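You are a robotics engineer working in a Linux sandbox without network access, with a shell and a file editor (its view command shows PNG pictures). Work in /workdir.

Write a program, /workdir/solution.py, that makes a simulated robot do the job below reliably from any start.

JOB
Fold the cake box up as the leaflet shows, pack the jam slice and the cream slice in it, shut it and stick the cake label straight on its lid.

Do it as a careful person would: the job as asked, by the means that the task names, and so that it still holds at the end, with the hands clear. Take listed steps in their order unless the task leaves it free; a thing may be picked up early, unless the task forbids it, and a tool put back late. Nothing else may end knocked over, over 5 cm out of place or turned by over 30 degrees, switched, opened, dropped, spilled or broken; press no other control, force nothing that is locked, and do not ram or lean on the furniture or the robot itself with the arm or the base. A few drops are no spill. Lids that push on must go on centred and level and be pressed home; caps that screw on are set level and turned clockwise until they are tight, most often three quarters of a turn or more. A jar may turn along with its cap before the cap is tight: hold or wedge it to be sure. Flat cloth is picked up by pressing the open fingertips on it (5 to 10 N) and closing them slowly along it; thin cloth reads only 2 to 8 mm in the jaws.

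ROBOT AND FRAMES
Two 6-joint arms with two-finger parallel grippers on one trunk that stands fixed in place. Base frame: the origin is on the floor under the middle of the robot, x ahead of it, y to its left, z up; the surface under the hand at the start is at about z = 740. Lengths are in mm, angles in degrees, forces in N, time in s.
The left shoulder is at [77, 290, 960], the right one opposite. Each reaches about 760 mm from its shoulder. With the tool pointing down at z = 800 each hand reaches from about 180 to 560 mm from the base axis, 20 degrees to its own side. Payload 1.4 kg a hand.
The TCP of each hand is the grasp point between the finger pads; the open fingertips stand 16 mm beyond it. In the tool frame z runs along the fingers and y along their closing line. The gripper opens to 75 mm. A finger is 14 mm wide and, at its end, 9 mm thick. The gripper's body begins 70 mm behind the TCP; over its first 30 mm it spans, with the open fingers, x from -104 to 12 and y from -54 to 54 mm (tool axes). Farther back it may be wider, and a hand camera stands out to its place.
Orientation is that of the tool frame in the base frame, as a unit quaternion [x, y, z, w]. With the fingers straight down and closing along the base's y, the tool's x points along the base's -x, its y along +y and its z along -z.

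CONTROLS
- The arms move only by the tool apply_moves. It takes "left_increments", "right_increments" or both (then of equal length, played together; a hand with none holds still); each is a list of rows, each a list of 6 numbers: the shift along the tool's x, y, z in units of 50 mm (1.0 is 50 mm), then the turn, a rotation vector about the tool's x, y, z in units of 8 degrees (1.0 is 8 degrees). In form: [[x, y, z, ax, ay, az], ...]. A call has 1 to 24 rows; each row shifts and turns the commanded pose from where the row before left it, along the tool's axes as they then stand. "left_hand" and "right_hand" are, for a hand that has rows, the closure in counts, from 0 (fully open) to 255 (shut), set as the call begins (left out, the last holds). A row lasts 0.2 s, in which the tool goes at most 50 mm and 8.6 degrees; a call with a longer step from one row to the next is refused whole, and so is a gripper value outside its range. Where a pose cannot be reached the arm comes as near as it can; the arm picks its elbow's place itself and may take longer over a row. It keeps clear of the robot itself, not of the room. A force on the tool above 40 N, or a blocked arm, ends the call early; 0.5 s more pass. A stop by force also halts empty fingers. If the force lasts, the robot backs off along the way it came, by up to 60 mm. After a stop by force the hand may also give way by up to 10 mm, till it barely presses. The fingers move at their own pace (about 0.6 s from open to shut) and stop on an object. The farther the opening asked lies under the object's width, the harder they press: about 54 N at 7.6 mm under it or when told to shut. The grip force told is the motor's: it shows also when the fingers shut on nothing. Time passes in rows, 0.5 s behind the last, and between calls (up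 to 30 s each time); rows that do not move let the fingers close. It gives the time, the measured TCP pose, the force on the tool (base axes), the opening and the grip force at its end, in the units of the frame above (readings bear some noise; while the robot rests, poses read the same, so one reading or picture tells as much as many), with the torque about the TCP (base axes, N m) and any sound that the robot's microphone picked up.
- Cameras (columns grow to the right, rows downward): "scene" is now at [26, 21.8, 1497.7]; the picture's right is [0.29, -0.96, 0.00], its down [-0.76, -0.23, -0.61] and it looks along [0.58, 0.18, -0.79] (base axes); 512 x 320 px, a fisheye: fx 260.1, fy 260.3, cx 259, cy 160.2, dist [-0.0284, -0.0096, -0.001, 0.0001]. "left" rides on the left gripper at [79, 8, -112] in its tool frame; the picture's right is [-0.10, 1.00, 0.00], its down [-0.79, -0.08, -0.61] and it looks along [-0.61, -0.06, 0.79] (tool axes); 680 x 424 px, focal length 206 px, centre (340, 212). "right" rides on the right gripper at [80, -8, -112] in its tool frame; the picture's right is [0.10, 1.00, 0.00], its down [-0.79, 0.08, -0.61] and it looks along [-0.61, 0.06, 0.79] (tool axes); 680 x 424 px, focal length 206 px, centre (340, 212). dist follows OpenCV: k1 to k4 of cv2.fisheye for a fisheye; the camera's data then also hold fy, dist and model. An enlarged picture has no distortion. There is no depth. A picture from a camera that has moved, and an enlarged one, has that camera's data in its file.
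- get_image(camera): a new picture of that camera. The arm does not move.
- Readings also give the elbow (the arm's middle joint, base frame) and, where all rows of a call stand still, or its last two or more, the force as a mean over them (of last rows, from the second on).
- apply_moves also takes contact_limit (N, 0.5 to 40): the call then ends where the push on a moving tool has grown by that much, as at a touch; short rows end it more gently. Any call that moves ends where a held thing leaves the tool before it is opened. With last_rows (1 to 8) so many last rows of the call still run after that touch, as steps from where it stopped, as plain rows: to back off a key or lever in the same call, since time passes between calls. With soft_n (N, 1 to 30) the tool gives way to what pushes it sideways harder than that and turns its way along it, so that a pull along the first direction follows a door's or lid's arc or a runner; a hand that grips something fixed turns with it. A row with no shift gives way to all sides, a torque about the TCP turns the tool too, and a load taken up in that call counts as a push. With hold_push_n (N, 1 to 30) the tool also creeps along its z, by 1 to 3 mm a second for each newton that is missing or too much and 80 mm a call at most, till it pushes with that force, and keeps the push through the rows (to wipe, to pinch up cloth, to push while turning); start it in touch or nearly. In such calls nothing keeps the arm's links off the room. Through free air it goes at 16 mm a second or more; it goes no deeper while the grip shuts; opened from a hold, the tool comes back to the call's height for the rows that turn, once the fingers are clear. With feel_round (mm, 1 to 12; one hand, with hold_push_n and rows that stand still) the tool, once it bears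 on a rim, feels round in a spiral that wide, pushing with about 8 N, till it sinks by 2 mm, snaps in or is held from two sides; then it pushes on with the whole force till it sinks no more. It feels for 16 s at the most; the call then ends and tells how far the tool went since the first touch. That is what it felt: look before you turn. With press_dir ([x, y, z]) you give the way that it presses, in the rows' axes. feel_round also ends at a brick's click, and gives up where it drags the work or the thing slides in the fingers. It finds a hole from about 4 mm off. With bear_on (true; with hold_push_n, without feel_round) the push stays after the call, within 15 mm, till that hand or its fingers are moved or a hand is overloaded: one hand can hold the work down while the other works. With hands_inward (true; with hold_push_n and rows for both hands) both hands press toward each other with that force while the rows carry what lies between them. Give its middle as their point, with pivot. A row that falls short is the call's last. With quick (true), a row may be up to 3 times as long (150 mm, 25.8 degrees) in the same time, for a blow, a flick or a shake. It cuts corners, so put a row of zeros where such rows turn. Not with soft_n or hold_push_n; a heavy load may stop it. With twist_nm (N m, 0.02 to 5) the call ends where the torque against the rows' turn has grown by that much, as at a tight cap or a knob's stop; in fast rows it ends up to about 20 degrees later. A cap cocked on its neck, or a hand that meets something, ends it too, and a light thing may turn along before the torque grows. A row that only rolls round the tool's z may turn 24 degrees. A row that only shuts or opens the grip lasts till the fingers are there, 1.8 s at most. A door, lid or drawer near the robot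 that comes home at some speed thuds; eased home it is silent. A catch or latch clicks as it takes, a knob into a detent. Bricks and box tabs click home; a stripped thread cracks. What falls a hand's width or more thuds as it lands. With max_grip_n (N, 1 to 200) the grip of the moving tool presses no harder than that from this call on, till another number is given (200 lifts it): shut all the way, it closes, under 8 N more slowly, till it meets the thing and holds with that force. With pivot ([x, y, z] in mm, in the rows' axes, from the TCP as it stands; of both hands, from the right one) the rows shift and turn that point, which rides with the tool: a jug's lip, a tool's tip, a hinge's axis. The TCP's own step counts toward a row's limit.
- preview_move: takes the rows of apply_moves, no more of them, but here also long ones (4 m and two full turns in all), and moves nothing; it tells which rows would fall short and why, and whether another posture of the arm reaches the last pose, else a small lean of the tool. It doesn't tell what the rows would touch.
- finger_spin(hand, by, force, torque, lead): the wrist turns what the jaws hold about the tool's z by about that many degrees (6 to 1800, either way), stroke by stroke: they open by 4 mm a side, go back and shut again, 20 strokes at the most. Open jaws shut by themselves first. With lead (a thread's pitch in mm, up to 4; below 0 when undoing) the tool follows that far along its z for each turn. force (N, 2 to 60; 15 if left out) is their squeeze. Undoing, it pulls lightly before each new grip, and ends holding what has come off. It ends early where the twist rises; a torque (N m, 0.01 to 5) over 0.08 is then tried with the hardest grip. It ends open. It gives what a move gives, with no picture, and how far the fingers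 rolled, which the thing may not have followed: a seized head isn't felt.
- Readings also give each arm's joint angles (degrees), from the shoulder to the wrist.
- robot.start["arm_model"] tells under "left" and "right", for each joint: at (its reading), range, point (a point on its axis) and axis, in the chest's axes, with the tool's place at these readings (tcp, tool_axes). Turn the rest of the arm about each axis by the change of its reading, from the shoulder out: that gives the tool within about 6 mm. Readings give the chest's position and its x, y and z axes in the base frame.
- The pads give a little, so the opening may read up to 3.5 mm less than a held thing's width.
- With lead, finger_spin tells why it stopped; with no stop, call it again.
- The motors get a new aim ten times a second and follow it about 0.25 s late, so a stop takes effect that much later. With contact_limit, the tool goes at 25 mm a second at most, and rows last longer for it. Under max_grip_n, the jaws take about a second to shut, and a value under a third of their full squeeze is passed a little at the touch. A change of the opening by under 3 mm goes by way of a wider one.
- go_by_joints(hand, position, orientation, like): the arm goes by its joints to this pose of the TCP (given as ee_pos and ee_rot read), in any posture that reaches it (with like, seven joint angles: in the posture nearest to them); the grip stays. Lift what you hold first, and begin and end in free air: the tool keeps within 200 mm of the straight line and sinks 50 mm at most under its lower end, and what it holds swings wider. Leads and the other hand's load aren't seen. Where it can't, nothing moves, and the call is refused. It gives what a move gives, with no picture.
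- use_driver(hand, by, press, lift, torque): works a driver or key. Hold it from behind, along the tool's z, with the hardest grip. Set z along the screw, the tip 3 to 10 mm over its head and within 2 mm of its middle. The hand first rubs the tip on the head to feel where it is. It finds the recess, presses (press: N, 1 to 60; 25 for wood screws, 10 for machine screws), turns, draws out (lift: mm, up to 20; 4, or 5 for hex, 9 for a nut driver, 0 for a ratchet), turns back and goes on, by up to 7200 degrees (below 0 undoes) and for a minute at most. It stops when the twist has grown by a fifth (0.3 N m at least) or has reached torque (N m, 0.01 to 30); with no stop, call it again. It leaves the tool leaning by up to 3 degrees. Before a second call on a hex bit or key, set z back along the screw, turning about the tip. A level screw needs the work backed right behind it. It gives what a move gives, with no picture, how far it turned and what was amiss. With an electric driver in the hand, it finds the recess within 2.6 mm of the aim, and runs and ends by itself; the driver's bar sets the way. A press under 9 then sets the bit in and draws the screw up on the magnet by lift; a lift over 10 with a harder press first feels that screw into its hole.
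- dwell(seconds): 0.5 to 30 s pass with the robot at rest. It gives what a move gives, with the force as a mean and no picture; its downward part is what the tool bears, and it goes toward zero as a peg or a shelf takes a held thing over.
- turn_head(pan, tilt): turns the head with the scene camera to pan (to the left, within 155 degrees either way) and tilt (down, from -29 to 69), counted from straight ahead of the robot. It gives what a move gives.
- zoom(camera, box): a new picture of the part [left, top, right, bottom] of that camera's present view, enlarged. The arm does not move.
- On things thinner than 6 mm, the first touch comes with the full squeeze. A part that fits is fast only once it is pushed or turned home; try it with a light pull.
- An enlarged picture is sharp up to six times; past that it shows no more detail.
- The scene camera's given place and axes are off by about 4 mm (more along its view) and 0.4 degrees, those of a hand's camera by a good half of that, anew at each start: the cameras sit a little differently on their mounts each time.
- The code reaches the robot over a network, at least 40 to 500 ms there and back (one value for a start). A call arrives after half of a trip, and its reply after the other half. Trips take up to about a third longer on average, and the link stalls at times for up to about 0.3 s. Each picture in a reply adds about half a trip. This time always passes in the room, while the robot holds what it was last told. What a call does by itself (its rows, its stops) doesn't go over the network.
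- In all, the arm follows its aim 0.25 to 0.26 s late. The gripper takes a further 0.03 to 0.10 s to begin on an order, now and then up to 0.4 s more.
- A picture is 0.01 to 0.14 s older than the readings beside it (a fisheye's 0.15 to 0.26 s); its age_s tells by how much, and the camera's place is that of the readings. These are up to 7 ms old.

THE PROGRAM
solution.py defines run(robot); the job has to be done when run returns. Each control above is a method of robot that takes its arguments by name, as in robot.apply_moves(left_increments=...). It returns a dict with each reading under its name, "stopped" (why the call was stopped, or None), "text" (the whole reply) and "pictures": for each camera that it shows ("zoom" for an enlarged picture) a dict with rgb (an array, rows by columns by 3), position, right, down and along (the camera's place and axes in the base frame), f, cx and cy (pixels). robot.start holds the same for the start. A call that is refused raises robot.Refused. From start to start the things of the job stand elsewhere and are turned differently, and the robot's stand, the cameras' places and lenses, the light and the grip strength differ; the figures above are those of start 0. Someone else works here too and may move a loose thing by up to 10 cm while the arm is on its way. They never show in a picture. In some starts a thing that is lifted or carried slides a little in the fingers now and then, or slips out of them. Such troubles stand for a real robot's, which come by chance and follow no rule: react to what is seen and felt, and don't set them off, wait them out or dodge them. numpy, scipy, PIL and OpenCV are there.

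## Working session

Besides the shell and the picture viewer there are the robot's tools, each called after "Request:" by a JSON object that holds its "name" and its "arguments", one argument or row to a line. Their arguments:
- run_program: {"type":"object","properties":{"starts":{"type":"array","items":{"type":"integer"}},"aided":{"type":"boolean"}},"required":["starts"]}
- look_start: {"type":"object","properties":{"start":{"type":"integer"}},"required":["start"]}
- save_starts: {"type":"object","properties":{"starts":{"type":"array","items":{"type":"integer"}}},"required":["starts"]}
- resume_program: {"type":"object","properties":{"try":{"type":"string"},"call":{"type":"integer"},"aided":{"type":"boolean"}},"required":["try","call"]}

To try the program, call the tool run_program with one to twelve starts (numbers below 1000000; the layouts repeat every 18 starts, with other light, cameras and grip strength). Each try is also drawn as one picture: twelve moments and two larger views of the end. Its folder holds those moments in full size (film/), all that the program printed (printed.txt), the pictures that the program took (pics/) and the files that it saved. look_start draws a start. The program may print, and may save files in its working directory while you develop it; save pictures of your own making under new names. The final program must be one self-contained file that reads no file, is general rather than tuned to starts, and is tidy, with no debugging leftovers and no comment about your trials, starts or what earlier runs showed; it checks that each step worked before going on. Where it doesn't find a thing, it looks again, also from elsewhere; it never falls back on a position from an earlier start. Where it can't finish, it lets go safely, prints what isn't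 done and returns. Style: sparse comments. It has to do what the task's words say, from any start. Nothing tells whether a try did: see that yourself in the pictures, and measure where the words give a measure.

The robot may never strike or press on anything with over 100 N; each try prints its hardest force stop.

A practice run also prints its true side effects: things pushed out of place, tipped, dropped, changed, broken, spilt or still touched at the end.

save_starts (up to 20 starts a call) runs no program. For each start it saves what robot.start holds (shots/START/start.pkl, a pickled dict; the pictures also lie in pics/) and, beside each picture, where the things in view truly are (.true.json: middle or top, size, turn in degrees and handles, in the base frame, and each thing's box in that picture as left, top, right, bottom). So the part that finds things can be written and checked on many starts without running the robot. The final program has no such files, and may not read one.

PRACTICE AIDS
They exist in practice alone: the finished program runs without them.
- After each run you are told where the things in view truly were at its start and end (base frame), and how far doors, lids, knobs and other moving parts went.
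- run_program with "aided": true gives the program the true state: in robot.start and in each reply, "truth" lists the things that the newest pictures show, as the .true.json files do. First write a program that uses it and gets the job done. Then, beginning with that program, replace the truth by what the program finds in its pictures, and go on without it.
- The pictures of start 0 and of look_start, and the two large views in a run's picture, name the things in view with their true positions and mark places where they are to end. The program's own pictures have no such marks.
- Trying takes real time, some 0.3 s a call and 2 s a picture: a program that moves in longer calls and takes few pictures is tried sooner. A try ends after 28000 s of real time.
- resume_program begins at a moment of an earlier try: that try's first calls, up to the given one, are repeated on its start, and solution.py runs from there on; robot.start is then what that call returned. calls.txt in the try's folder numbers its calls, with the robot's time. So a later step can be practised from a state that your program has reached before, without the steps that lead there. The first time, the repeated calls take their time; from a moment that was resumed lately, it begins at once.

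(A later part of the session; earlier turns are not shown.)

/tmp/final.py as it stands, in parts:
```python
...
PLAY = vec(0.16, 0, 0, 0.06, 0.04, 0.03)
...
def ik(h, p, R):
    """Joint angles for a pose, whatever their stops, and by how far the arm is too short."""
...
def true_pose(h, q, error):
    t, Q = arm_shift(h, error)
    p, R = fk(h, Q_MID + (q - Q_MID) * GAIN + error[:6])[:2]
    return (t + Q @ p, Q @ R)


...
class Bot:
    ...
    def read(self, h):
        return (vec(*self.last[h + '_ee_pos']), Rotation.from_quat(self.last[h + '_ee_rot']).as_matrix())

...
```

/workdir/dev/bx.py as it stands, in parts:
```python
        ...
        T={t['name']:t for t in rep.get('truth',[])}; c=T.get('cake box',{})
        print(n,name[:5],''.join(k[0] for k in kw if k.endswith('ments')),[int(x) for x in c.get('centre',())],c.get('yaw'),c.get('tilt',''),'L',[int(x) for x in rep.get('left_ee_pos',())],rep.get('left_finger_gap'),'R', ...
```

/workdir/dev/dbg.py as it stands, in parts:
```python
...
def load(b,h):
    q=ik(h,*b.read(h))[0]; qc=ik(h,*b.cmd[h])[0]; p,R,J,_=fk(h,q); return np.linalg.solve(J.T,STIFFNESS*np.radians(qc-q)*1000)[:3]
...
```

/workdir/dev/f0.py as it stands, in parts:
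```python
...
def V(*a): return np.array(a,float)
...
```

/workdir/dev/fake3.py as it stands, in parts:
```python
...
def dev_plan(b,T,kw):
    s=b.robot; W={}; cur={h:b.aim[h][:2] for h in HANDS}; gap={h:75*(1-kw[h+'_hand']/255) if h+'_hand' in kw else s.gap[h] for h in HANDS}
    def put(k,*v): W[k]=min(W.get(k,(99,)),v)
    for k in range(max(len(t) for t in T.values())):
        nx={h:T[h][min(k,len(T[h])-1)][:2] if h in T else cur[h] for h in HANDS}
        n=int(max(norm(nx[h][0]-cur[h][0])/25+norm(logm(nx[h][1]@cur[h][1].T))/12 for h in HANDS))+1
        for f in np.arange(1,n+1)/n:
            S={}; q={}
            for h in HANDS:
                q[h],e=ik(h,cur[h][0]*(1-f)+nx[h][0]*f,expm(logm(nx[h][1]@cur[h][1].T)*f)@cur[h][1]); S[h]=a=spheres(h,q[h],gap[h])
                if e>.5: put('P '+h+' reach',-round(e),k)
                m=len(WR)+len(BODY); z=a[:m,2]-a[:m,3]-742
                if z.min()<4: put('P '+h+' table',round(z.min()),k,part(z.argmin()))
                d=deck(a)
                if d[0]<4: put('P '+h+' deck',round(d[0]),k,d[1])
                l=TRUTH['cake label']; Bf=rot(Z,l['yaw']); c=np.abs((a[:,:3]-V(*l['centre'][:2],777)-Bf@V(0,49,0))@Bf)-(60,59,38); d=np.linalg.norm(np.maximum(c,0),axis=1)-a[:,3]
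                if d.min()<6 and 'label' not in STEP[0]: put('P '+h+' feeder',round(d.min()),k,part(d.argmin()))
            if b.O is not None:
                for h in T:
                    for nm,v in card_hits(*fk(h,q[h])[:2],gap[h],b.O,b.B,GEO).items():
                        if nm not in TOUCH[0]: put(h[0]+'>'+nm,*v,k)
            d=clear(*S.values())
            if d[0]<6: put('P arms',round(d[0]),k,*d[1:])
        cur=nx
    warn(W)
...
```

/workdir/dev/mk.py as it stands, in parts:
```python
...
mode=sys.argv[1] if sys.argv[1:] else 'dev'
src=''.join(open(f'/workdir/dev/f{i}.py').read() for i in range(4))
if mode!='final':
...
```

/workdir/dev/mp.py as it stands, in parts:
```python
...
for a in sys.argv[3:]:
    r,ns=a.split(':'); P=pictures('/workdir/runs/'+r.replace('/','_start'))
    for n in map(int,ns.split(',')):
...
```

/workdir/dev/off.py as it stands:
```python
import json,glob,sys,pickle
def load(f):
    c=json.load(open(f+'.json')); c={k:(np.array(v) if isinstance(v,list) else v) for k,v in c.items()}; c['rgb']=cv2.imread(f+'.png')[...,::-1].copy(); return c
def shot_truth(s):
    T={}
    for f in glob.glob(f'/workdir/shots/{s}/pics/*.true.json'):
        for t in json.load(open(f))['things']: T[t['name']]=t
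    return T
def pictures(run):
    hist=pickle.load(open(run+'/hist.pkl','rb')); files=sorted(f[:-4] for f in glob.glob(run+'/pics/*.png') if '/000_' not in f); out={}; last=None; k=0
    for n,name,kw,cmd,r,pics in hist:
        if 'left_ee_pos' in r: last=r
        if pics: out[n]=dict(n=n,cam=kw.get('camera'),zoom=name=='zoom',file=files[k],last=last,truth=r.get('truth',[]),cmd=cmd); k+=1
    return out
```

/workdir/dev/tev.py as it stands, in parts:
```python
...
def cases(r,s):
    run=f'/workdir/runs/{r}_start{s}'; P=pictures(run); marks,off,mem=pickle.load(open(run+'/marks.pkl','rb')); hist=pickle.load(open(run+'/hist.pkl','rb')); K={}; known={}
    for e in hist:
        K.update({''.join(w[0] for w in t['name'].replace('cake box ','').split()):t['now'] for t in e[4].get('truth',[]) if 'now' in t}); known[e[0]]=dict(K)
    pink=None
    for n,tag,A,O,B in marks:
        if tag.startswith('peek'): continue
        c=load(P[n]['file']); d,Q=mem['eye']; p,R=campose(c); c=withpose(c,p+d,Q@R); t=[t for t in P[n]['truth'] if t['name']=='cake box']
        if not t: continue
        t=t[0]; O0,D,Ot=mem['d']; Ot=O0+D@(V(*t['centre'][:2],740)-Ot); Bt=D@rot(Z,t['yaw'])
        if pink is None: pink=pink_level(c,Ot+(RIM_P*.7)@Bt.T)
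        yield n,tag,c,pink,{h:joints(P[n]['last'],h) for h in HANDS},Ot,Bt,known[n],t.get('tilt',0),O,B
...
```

View /workdir/pics/m.png

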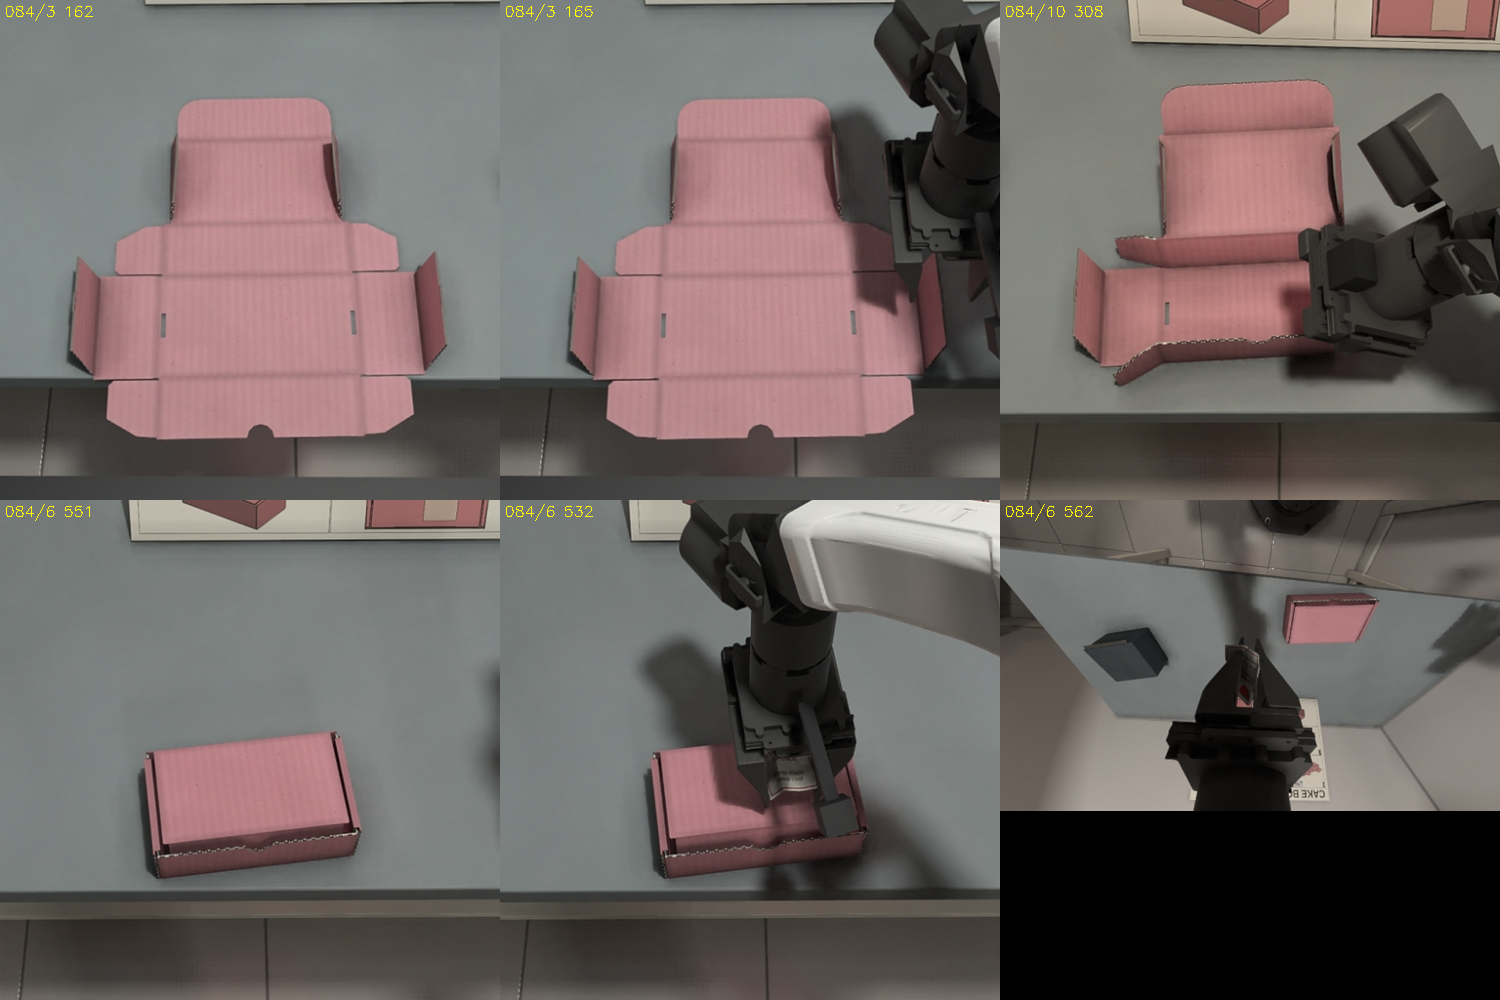

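```bash
cd /workdir; cat > dev/lb.py <<'EOF'
# label trace: python3 dev/lb.py RUN/START
import sys,pickle
exec(''.join(open(f'/workdir/dev/f{i}.py').read() for i in range(1))); np.set_printoptions(precision=1,suppress=True)
for a in sys.argv[1:]:
    run='/workdir/runs/'+a.replace('/','_start'); H=pickle.load(open(run+'/hist.pkl','rb')); marks,err,mem=pickle.load(open(run+'/marks.pkl','rb'))
    n0=[m[0] for m in marks if m[1]=='found cake label'][1]; print(a); O0,Q,Ot=mem['d'] or(0,np.eye(3),0); t0=None
    for n,name,kw,cmd,r,pics in H:
        if n0<n<n0+int(33) and 'right_ee_pos' in r:
            p,R=V(*r['right_ee_pos']),Rotation.from_quat(r['right_ee_rot']).as_matrix(); q=ik('right',p,R)[0]; q=q-PLAY*np.tanh((ik('right',*cmd['right'])[0]-q)/.3); p,R=true_pose('right',q,err['right']); p=p+R[:,2]*16
            t=[t for t in r.get('truth',[]) if t['name']=='cake label']
            print(n,int(r['clock']),p,'lean',np.degrees(R[2,:2]),'gap',r['right_finger_gap'],*(((O0+Q@(V(*t[0]['centre'])-Ot)-p)@R,t[0]['yaw'],t[0].get('tilt'),t[0].get('size')) if t else()),r['stopped'] or '')
EOF
python3 dev/lb.py 084/6 084/5 084/10
```

```text
084/6
519 829 [ 452.1 -508.8  847.4] lean [-0.2 -0.6] gap 61.8 [-27.3   3.3  32.4] -75.0 0 [48.0, 70.0, 0.0] 
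520 830 [ 454.3 -504.5  836.6] lean [0.5 0.2] gap 61.8 [-24.4  -1.3  21.4] -75.0 0 [48.0, 70.0, 0.0] 
521 831 [ 458.4 -506.9  840.3] lean [-0.1 -0.3] gap 61.8 [-20.8   2.2  25.3] -75.0 0 [48.0, 70.0, 0.0] 
523 833 [ 455.2 -506.7  816.1] lean [ 0.  -0.7] gap 61.8 [-23.9   1.2   1. ] -75.0 0 [48.0, 70.0, 0.0] 
524 834 [ 453.9 -505.9  807.1] lean [0.5 0. ] gap 61.8 [-24.9   0.1  -8.1] -75.0 0 [48.0, 70.0, 0.0] 
525 835 [ 455.2 -506.2  808.1] lean [0.  0.1] gap 61.8 [-23.8   0.9  -6.9] -75.0 0 [48.0, 70.0, 0.0] 
526 836 [ 455.6 -505.8  807.9] lean [ 0.2 -0. ] gap 49.0 [-23.3   0.5  -7.2] -75.0 0 [48.0, 70.0, 0.0] 
527 838 [ 454.3 -507.1  807. ] lean [ 0.3 -0.5] gap 40.7 [-27.2   2.7 -19.2] -76.0 10 [48.0, 70.0, 0.0] 
528 840 [ 453.3 -506.7  808.4] lean [ 0.4 -0.4] gap 36.2 [-27.4   3.3 -17.8] -75.0 13 [48.0, 70.0, 0.0] 
529 842 [ 453.1 -507.2  854.3] lean [ 0.6 -0.3] gap 36.4 [-27.1   1.9 -19.9] -73.0 21 [48.0, 70.0, 0.0] 
531 847 [366.4 -51.4 820.5] lean [ 0.  -0.5] gap 38.2 [-31.2   2.3 -23.5] -79.0 20 [48.0, 70.0, 0.0] 
533 848 [366.5 -50.5 819.6] lean [-0.  -0.3] gap 38.2 [-31.    1.6 -22.4] -80.0 20 [48.0, 70.0, 0.0] 
534 849 [367.9 -50.  819. ] lean [-0.  -0.1] gap 38.2 [-30.7   2.3 -23. ] -80.0 20 [48.0, 70.0, 0.0] 
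535 851 [367.6 -51.2 793.2] lean [-0.1 -0.2] gap 38.2 [-30.2   3.5 -22.7] -80.0 20 [48.0, 70.0, 0.0] 
536 852 [366.4 -50.8 792. ] lean [ 0.3 -0.6] gap 48.0 [-30.6  -1.2 -22.2] -80.0 0 [48.0, 70.0, 0.0] 
537 854 [366.6 -52.5 792. ] lean [ 0.4 -0.7] gap 58.1 [-30.8  -5.5 -19.2] -80.0 7 [48.0, 70.0, 0.0] 
538 855 [365.4 -50.9 817.7] lean [ 0.7 -0.7] gap 58.1 [-31.9  -6.4 -19.6] -80.0 6 [48.0, 70.0, 0.0] 
539 857 [389.3 -46.3 804.5] lean [ 0.1 -0.6] gap 14.4 [-22.1  -5.8 -32.5] -133.0 88 [48.0, 70.0, 0.0] 
540 859 [389.4 -46.1 792.2] lean [-0.1 -0.6] gap 14.3 [-23.1  -6.2 -32.7] -134.0 88 [48.0, 70.0, 0.0] 
541 860 [386.8 -47.1 798. ] lean [ 0.8 -0.8] gap 14.4 [-23.3  -6.4 -31.2] -139.0 88 [48.0, 70.0, 0.0] 
542 861 [366.1 -52.4 801.5] lean [ 0.6 -0.8] gap 13.9 [-22.9  -6.8 -31.6] -142.0 88 [48.0, 70.0, 0.0] 
543 863 [366.7 -52.5 791.4] lean [ 0.2 -0.8] gap 13.8 [-22.5  -6.6 -31.6] -137.0 88 [48.0, 70.0, 0.0] 
544 864 [365.1 -53.5 798.4] lean [ 0.9 -1. ] gap 13.8 [-22.9  -5.7 -30.9] -143.0 88 [48.0, 70.0, 0.0] 
545 865 [414.9 -44.5 806.9] lean [-0.2 -0.4] gap 11.6 [-21.6  -6.5 -31. ] -135.0 88 [48.0, 70.0, 0.0] 
546 866 [414.3 -44.6 806. ] lean [-0.2 -0.4] gap 13.4 [-22.3  -6.5 -31.9] -102.0 84 [48.0, 70.0, 0.0] stopped in row 1 (right hand): the held thing left the tool; the commanded pose is now the measured one
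547 869 [416.1 -43.3 794. ] lean [-0.3 -0.3] gap 11.1 [-21.4  -6.8 -29.9] -89.0 88 [48.0, 70.0, 0.0] 
548 871 [414.2 -44.  803.4] lean [-0.  -0.1] gap 10.2 [-22.   -8.1 -29.5] -87.0 88 [48.0, 70.0, 0.0] 
549 872 [414.9 -45.9 861.9] lean [ 0.2 -0.2] gap 10.3 [-21.7  -4.1 -30.2] -83.0 51 [48.0, 70.0, 0.0] 
550 874 [ 302.1 -284.9  907.7] lean [-0.3 -0.1] gap 11.7 [-22.5  -3.6 -31.2] -91.0 46 [48.0, 70.0, 0.0] 
084/5
470 744 [ 329.  -338.2  843.4] lean [ 0.1 -0. ] gap 62.0 [-22.8   1.1  28.3] -98.0 0 [48.0, 70.0, 0.0] 
471 745 [ 328.5 -336.5  838.7] lean [ 0.4 -0.1] gap 62.0 [-23.8  -0.5  23.5] -98.0 0 [48.0, 70.0, 0.0] 
472 746 [ 327.6 -337.3  837.6] lean [ 0.4 -0.1] gap 62.0 [-24.4   0.4  22.4] -98.0 0 [48.0, 70.0, 0.0] 
474 748 [ 326.7 -339.1  810.1] lean [ 0.3 -0.3] gap 62.0 [-24.9   2.5  -5. ] -98.0 0 [48.0, 70.0, 0.0] 
475 748 [ 327.1 -336.8  807.8] lean [ 0.5 -0.3] gap 62.0 [-24.8  -0.1  -7.5] -98.0 0 [48.0, 70.0, 0.0] 
476 749 [ 330.7 -336.6  808. ] lean [ 0.1 -0.1] gap 62.0 [-21.3  -0.8  -7. ] -98.0 0 [48.0, 70.0, 0.0] 
477 750 [ 331.5 -336.7  807.8] lean [-0.1 -0.2] gap 49.1 [-20.6  -0.8  -7.1] -98.0 0 [48.0, 70.0, 0.0] 
478 752 [ 328.9 -338.1  805.4] lean [ 0.  -0.6] gap 43.0 [-22.3  -2.3 -19.6] -98.0 6 [48.0, 70.0, 0.0] 
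479 754 [ 327.9 -339.1  805.1] lean [ 0.3 -0.4] gap 38.4 [-23.2  -2.1 -25. ] -98.0 5 [48.0, 70.0, 0.0] 
480 755 [ 326.3 -336.7  852.4] lean [ 0.8 -0.4] gap 38.4 [-23.9  -4.5 -24.9] -98.0 6 [48.0, 70.0, 0.0] 
482 759 [339.2 -36.3 819.9] lean [ 0.2 -0.4] gap 38.4 [-22.9   2.7 -26.2] -84.0 5 [48.0, 70.0, 0.0] 
484 760 [336.3 -32.8 819.1] lean [0.1 0.1] gap 38.4 [-23.7   1.2 -26. ] -84.0 5 [48.0, 70.0, 0.0] 
485 761 [335.2 -33.3 818.6] lean [ 0.2 -0.2] gap 38.4 [-23.9   1.6 -25.5] -84.0 5 [48.0, 70.0, 0.0] 
486 763 [335.5 -34.5 792.1] lean [ 0.4 -0.2] gap 38.4 [-23.6   2.8 -27.1] -84.0 5 [48.0, 70.0, 0.0] 
487 764 [335.2 -35.4 791.4] lean [ 0.7 -0.6] gap 48.2 [-23.6   0.6 -20.9] -84.0 8 [48.0, 70.0, 0.0] 
488 765 [335.3 -35.8 791.4] lean [ 0.4 -0.6] gap 58.0 [-23.7   1.2  -0.7] -83.0 4 [48.0, 70.0, 0.0] 
489 766 [336.4 -35.2 818.5] lean [ 0.6 -0.7] gap 58.0 [-22.9   1.1  26.3] -83.0 4 [48.0, 70.0, 0.0] 
490 768 [359.8 -32.2 804.6] lean [ 0.3 -0.1] gap 12.1 [ 0.8 -0.  12.6] -83.0 4 [48.0, 70.0, 0.0] 
491 770 [358.  -31.1 791.9] lean [ 0.4 -0.5] gap 12.2 [-0.7 -1.2 -0.1] -84.0 3 [48.0, 70.0, 0.0] 
492 771 [357.8 -33.6 798.5] lean [ 1.  -0.8] gap 12.1 [-1.3  1.3  6.5] -84.0 3 [48.0, 70.0, 0.0] 
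493 772 [335.2 -35.8 801.7] lean [ 1.  -0.8] gap 12.1 [-24.1   1.3   9.2] -84.0 3 [48.0, 70.0, 0.0] 
494 774 [336.2 -36.3 791.3] lean [ 0.6 -0.7] gap 12.1 [-22.9   1.9  -0.9] -84.0 3 [48.0, 70.0, 0.0] 
495 775 [335.8 -38.5 800.4] lean [ 1.  -0.9] gap 12.1 [-23.7   4.2   7.9] -84.0 3 [48.0, 70.0, 0.0] 
496 776 [384.8 -28.  805.5] lean [-0.2 -0. ] gap 12.1 [26.2 -1.7 13.4] -84.0 3 [48.0, 70.0, 0.0] 
497 778 [383.  -29.5 792.9] lean [ 0.4 -0.4] gap 12.2 [24.2 -0.4  1. ] -84.0 3 [48.0, 70.0, 0.0] 
498 779 [382.9 -29.9 801.4] lean [ 0.8 -0.4] gap 12.1 [24.  -0.1  9.7] -84.0 3 [48.0, 70.0, 0.0] 
499 780 [382.8 -31.8 858.5] lean [ 1.  -0.6] gap 12.1 [22.7  2.4 66.9] -84.0 3 [48.0, 70.0, 0.0] 
500 782 [ 300.7 -282.3  906. ] lean [ 0.3 -0.8] gap 12.1 [-60.  251.3 110.2] -84.0 3 [48.0, 70.0, 0.0] 
084/10
558 801 [ 316.  -297.9  842.5] lean [-0.4 -0.1] gap 61.4 [-18.9   1.7  27.6] -120.0 0 [48.0, 70.0, 0.0] 
559 802 [ 308.7 -293.2  838.4] lean [ 0.5 -0.6] gap 61.4 [-28.    1.4  23.1] -120.0 0 [48.0, 70.0, 0.0] 
560 803 [ 312.6 -292.5  839.4] lean [0.2 0. ] gap 61.4 [-24.8  -1.4  24.3] -120.0 0 [48.0, 70.0, 0.0] 
562 804 [ 312.6 -294.4  809.5] lean [-0.2 -0.2] gap 61.4 [-23.7   0.2  -5.4] -120.0 0 [48.0, 70.0, 0.0] 
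563 805 [ 312.6 -294.1  809. ] lean [-0.1 -0.2] gap 61.4 [-23.9  -0.   -6. ] -120.0 0 [48.0, 70.0, 0.0] 
564 806 [ 312.3 -295.   808.3] lean [ 0.3 -0.3] gap 49.6 [-23.7   0.9  -6.8] -120.0 0 [48.0, 70.0, 0.0] 
565 807 [ 311.7 -295.1  806.5] lean [ 0.2 -0.3] gap 42.6 [-23.7  -0.1 -13.6] -120.0 11 [48.0, 70.0, 0.0] 
566 809 [ 311.  -293.9  806.4] lean [ 0.1 -0.4] gap 36.7 [-28.2  -2.6 -21.6] -120.0 5 [48.0, 70.0, 0.0] 
567 811 [ 311.1 -294.   855.2] lean [ 0.1 -0.4] gap 37.7 [-28.   -2.6 -26.8] -120.0 4 [48.0, 70.0, 0.0] 
569 815 [340.9  30.3 820.4] lean [-0.2 -0. ] gap 37.7 [-32.    0.4 -26.5] -86.0 4 [48.0, 70.0, 0.0] 
571 816 [341.3  27.1 819.1] lean [ 0.3 -0.2] gap 37.7 [-30.5   3.5 -27. ] -86.0 4 [48.0, 70.0, 0.0] 
572 817 [340.4  28.8 818.4] lean [ 0.1 -0.2] gap 37.7 [-32.4   1.5 -27.7] -86.0 4 [48.0, 70.0, 0.0] 
573 818 [340.   27.8 792.6] lean [ 0.1 -0.6] gap 37.7 [-32.8   2.4 -27.5] -86.0 4 [48.0, 70.0, 0.0] 
574 819 [340.8  28.  792.9] lean [ 0.1 -0.4] gap 48.0 [-30.9   0.6 -25.2] -86.0 8 [48.0, 70.0, 0.0] 
575 821 [340.1  27.5 793. ] lean [ 0.2 -0.6] gap 57.9 [-31.6   1.2   0.9] -86.0 3 [48.0, 70.0, 0.0] 
576 822 [339.9  25.6 817.3] lean [ 0.6 -1.1] gap 57.9 [-32.3   3.6  24.9] -86.0 3 [48.0, 70.0, 0.0] 
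577 824 [362.7  33.3 806.5] lean [-0.3 -0.1] gap 12.5 [-8.7 -3.2 14.5] -86.0 3 [48.0, 70.0, 0.0] 
578 826 [361.9  31.5 793.1] lean [ 0.1 -0.5] gap 12.5 [-9.7 -1.5  1.1] -86.0 3 [48.0, 70.0, 0.0] 
579 827 [361.6  31.7 801.7] lean [ 0.3 -0.4] gap 12.5 [-9.9 -1.6  9.7] -86.0 3 [48.0, 70.0, 0.0] 
580 828 [338.6  27.5 800.7] lean [ 0.8 -1. ] gap 12.5 [-33.3   1.1   8.2] -86.0 3 [48.0, 70.0, 0.0] 
581 830 [341.4  27.5 792.3] lean [ 0.2 -0.4] gap 12.5 [-30.4   1.3   0.2] -86.0 3 [48.0, 70.0, 0.0] 
582 831 [338.4  26.5 799.8] lean [ 0.8 -0.8] gap 12.5 [-33.5   2.1   7.4] -86.0 3 [48.0, 70.0, 0.0] 
583 832 [391.   33.  804.4] lean [-0.4  0.1] gap 12.5 [19.5 -1.3 12.2] -86.0 3 [48.0, 70.0, 0.0] 
584 834 [387.3  31.4 793.9] lean [ 0.1 -0.4] gap 12.5 [15.7  0.2  2. ] -86.0 3 [48.0, 70.0, 0.0] 
585 835 [384.1  29.9 797.6] lean [ 0.7 -0.7] gap 12.5 [12.3  1.7  5.7] -86.0 3 [48.0, 70.0, 0.0] 
586 836 [388.2  32.6 862.9] lean [-0.3  0.1] gap 12.5 [17.  -1.  70.8] -86.0 3 [48.0, 70.0, 0.0] 
587 838 [ 303.2 -283.   910.7] lean [-0.1 -0.8] gap 12.5 [-68.6 315.2 114.5] -86.0 3 [48.0, 70.0, 0.0] 
--
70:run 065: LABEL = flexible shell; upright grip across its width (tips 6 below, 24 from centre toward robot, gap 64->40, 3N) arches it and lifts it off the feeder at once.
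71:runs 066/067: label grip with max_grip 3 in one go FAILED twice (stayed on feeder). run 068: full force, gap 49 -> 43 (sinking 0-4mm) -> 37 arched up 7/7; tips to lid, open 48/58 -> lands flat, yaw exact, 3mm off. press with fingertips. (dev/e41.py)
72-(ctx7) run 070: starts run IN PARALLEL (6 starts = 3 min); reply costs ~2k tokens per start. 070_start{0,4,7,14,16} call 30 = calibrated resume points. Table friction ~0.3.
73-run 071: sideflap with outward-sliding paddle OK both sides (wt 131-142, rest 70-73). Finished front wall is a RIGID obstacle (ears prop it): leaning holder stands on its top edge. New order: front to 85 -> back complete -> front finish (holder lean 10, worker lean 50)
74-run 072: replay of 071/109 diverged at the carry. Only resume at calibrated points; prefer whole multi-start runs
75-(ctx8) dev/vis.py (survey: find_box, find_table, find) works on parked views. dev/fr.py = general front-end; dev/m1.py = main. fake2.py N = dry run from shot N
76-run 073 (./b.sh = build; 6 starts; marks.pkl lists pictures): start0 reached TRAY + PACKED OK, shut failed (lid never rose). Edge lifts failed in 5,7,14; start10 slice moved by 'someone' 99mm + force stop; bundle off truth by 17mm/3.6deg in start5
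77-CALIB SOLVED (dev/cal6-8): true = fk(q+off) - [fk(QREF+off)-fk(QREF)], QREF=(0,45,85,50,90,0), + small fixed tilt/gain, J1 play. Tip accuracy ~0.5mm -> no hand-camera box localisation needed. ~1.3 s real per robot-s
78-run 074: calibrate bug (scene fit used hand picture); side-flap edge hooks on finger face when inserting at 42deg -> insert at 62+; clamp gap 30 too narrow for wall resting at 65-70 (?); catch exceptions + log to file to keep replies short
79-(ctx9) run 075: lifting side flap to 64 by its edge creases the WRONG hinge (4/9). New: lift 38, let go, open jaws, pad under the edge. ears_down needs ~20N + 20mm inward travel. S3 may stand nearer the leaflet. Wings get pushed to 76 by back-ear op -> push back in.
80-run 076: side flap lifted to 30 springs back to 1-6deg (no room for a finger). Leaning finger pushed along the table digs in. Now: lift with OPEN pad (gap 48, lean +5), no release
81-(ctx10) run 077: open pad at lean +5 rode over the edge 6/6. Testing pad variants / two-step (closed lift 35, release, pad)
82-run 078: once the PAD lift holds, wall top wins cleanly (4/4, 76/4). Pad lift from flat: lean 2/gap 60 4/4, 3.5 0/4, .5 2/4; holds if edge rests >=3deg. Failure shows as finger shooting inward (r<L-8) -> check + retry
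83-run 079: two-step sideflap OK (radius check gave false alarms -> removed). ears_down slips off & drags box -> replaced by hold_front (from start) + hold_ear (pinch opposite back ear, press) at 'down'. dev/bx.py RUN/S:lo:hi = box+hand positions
```

```bash
cd /workdir; python3 - <<'EOF'
import pickle,cv2,numpy as np
exec(open('/workdir/dev/off.py').read())
P=pictures('runs/083_start9'); M=pickle.load(open('runs/083_start9/marks.pkl','rb'))[0]; ns=[m[0] for m in M if 'label' in m[1] and 'peek' in m[1]]; print(ns)
T=[cv2.resize(cv2.imread(P[n]['file']+'.png')[90:330,220:460],(500,500),interpolation=cv2.INTER_CUBIC) for n in ns[:3]]
P=pictures('runs/084_start6'); T.append(cv2.resize(cv2.imread(P[532]['file']+'.png')[330:560,330:560],(500,500),interpolation=cv2.INTER_CUBIC))
P5=pictures('runs/084_start5'); T.append(cv2.resize(cv2.imread(P5[483]['file']+'.png')[330:560,330:560],(500,500),interpolation=cv2.INTER_CUBIC))
T.append(cv2.resize(cv2.imread(P[522]['file']+'.png')[90:330,220:460],(500,500),interpolation=cv2.INTER_CUBIC))
cv2.imwrite('pics/m.png',np.vstack([np.hstack(T[:3]),np.hstack(T[3:])]))
EOF
cat dev/e41.py; ls runs | grep -E '06[5-9]'
```

```text
[489, 493, 498]
def main(b):
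    O,B,W=where(b); h='right'; t=b.truth()['cake label']; P=V(*t['centre'])+b.mem['d'][0]; L=rot(Z,t['yaw']); A,F=L[:,0],L[:,1]; R=frame(-Z,-F)
    def look(tag,pic=True):
        if pic: c=b.pic(h)
        t=b.truth().get('cake label')
        if pic: b.zoom(h,c,b.read(h)[0]+b.read(h)[1]@V(-15,0,16),70)
        print(b.n,tag,b.last[h+'_finger_gap'],L.T@(b.at(h)-P),t and [t[k] for k in('centre','yaw','tilt','foot_top_z')])
    go(b,h,tip(P-F*24+Z*50,R),tip(P-F*24+Z*20,R),gap=62); b.settle(h)
    for f,d,sink,lean in((24,7,0,0),(24,6,4,0),(18,4,3,0),(24,6,-3,0),(30,7,4,0),(24,6,0,15)):
        Rl=rot(A,lean)@R; go(b,h,tip(P-F*f+Z*12,Rl),10,tip(P-F*f-Z*d,Rl)); b.settle(h)
        b.grip(h,49,1,max_grip_n=200); go(b,h,2,tip(P-F*f-Z*(d+sink),Rl),gap=43,hold=2); look((f,d,sink,lean),False); b.grip(h,37,2); look('  37'); b.grip(h,62,2); look('  open',False)
    Rl=R; go(b,h,tip(P-F*24+Z*12,Rl),10,tip(P-F*24-Z*6,Rl)); b.settle(h); b.grip(h,49,1); go(b,h,2,tip(P-F*24-Z*10,Rl),gap=43,hold=2); b.grip(h,38,2)
    go(b,h,8,tip(P-F*24+Z*8,R),25,tip(P-F*24+Z*40,R)); look('up')
    R2=frame(-Z,-B[:,1]); Q=W(22,-24,1.5)
    go(b,h,35,tip(Q+Z*110,R2),tip(Q+Z*25,R2)); b.settle(h); go(b,h,8,tip(Q,R2),tip(Q,R2,F=-Z*3)); look('down')
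    b.grip(h,48,2,max_grip_n=200); b.grip(h,58,2); look('open'); go(b,h,10,tip(Q+Z*30,R2)); look('off')
    Q=W(22,0,1.5); go(b,h,tip(Q+Z*20,R2),gap=12,hold=2); go(b,h,8,tip(Q,R2),tip(Q,R2,F=-Z*8),hold=2);go(b,h,15,tip(Q+Z*25,R2)); look('pressed')
    park(b,h); c=b.pic('scene'); b.zoom('scene',c,Q,45)
065_start3
066_start3
067_start3
068_start3
069_start3
```

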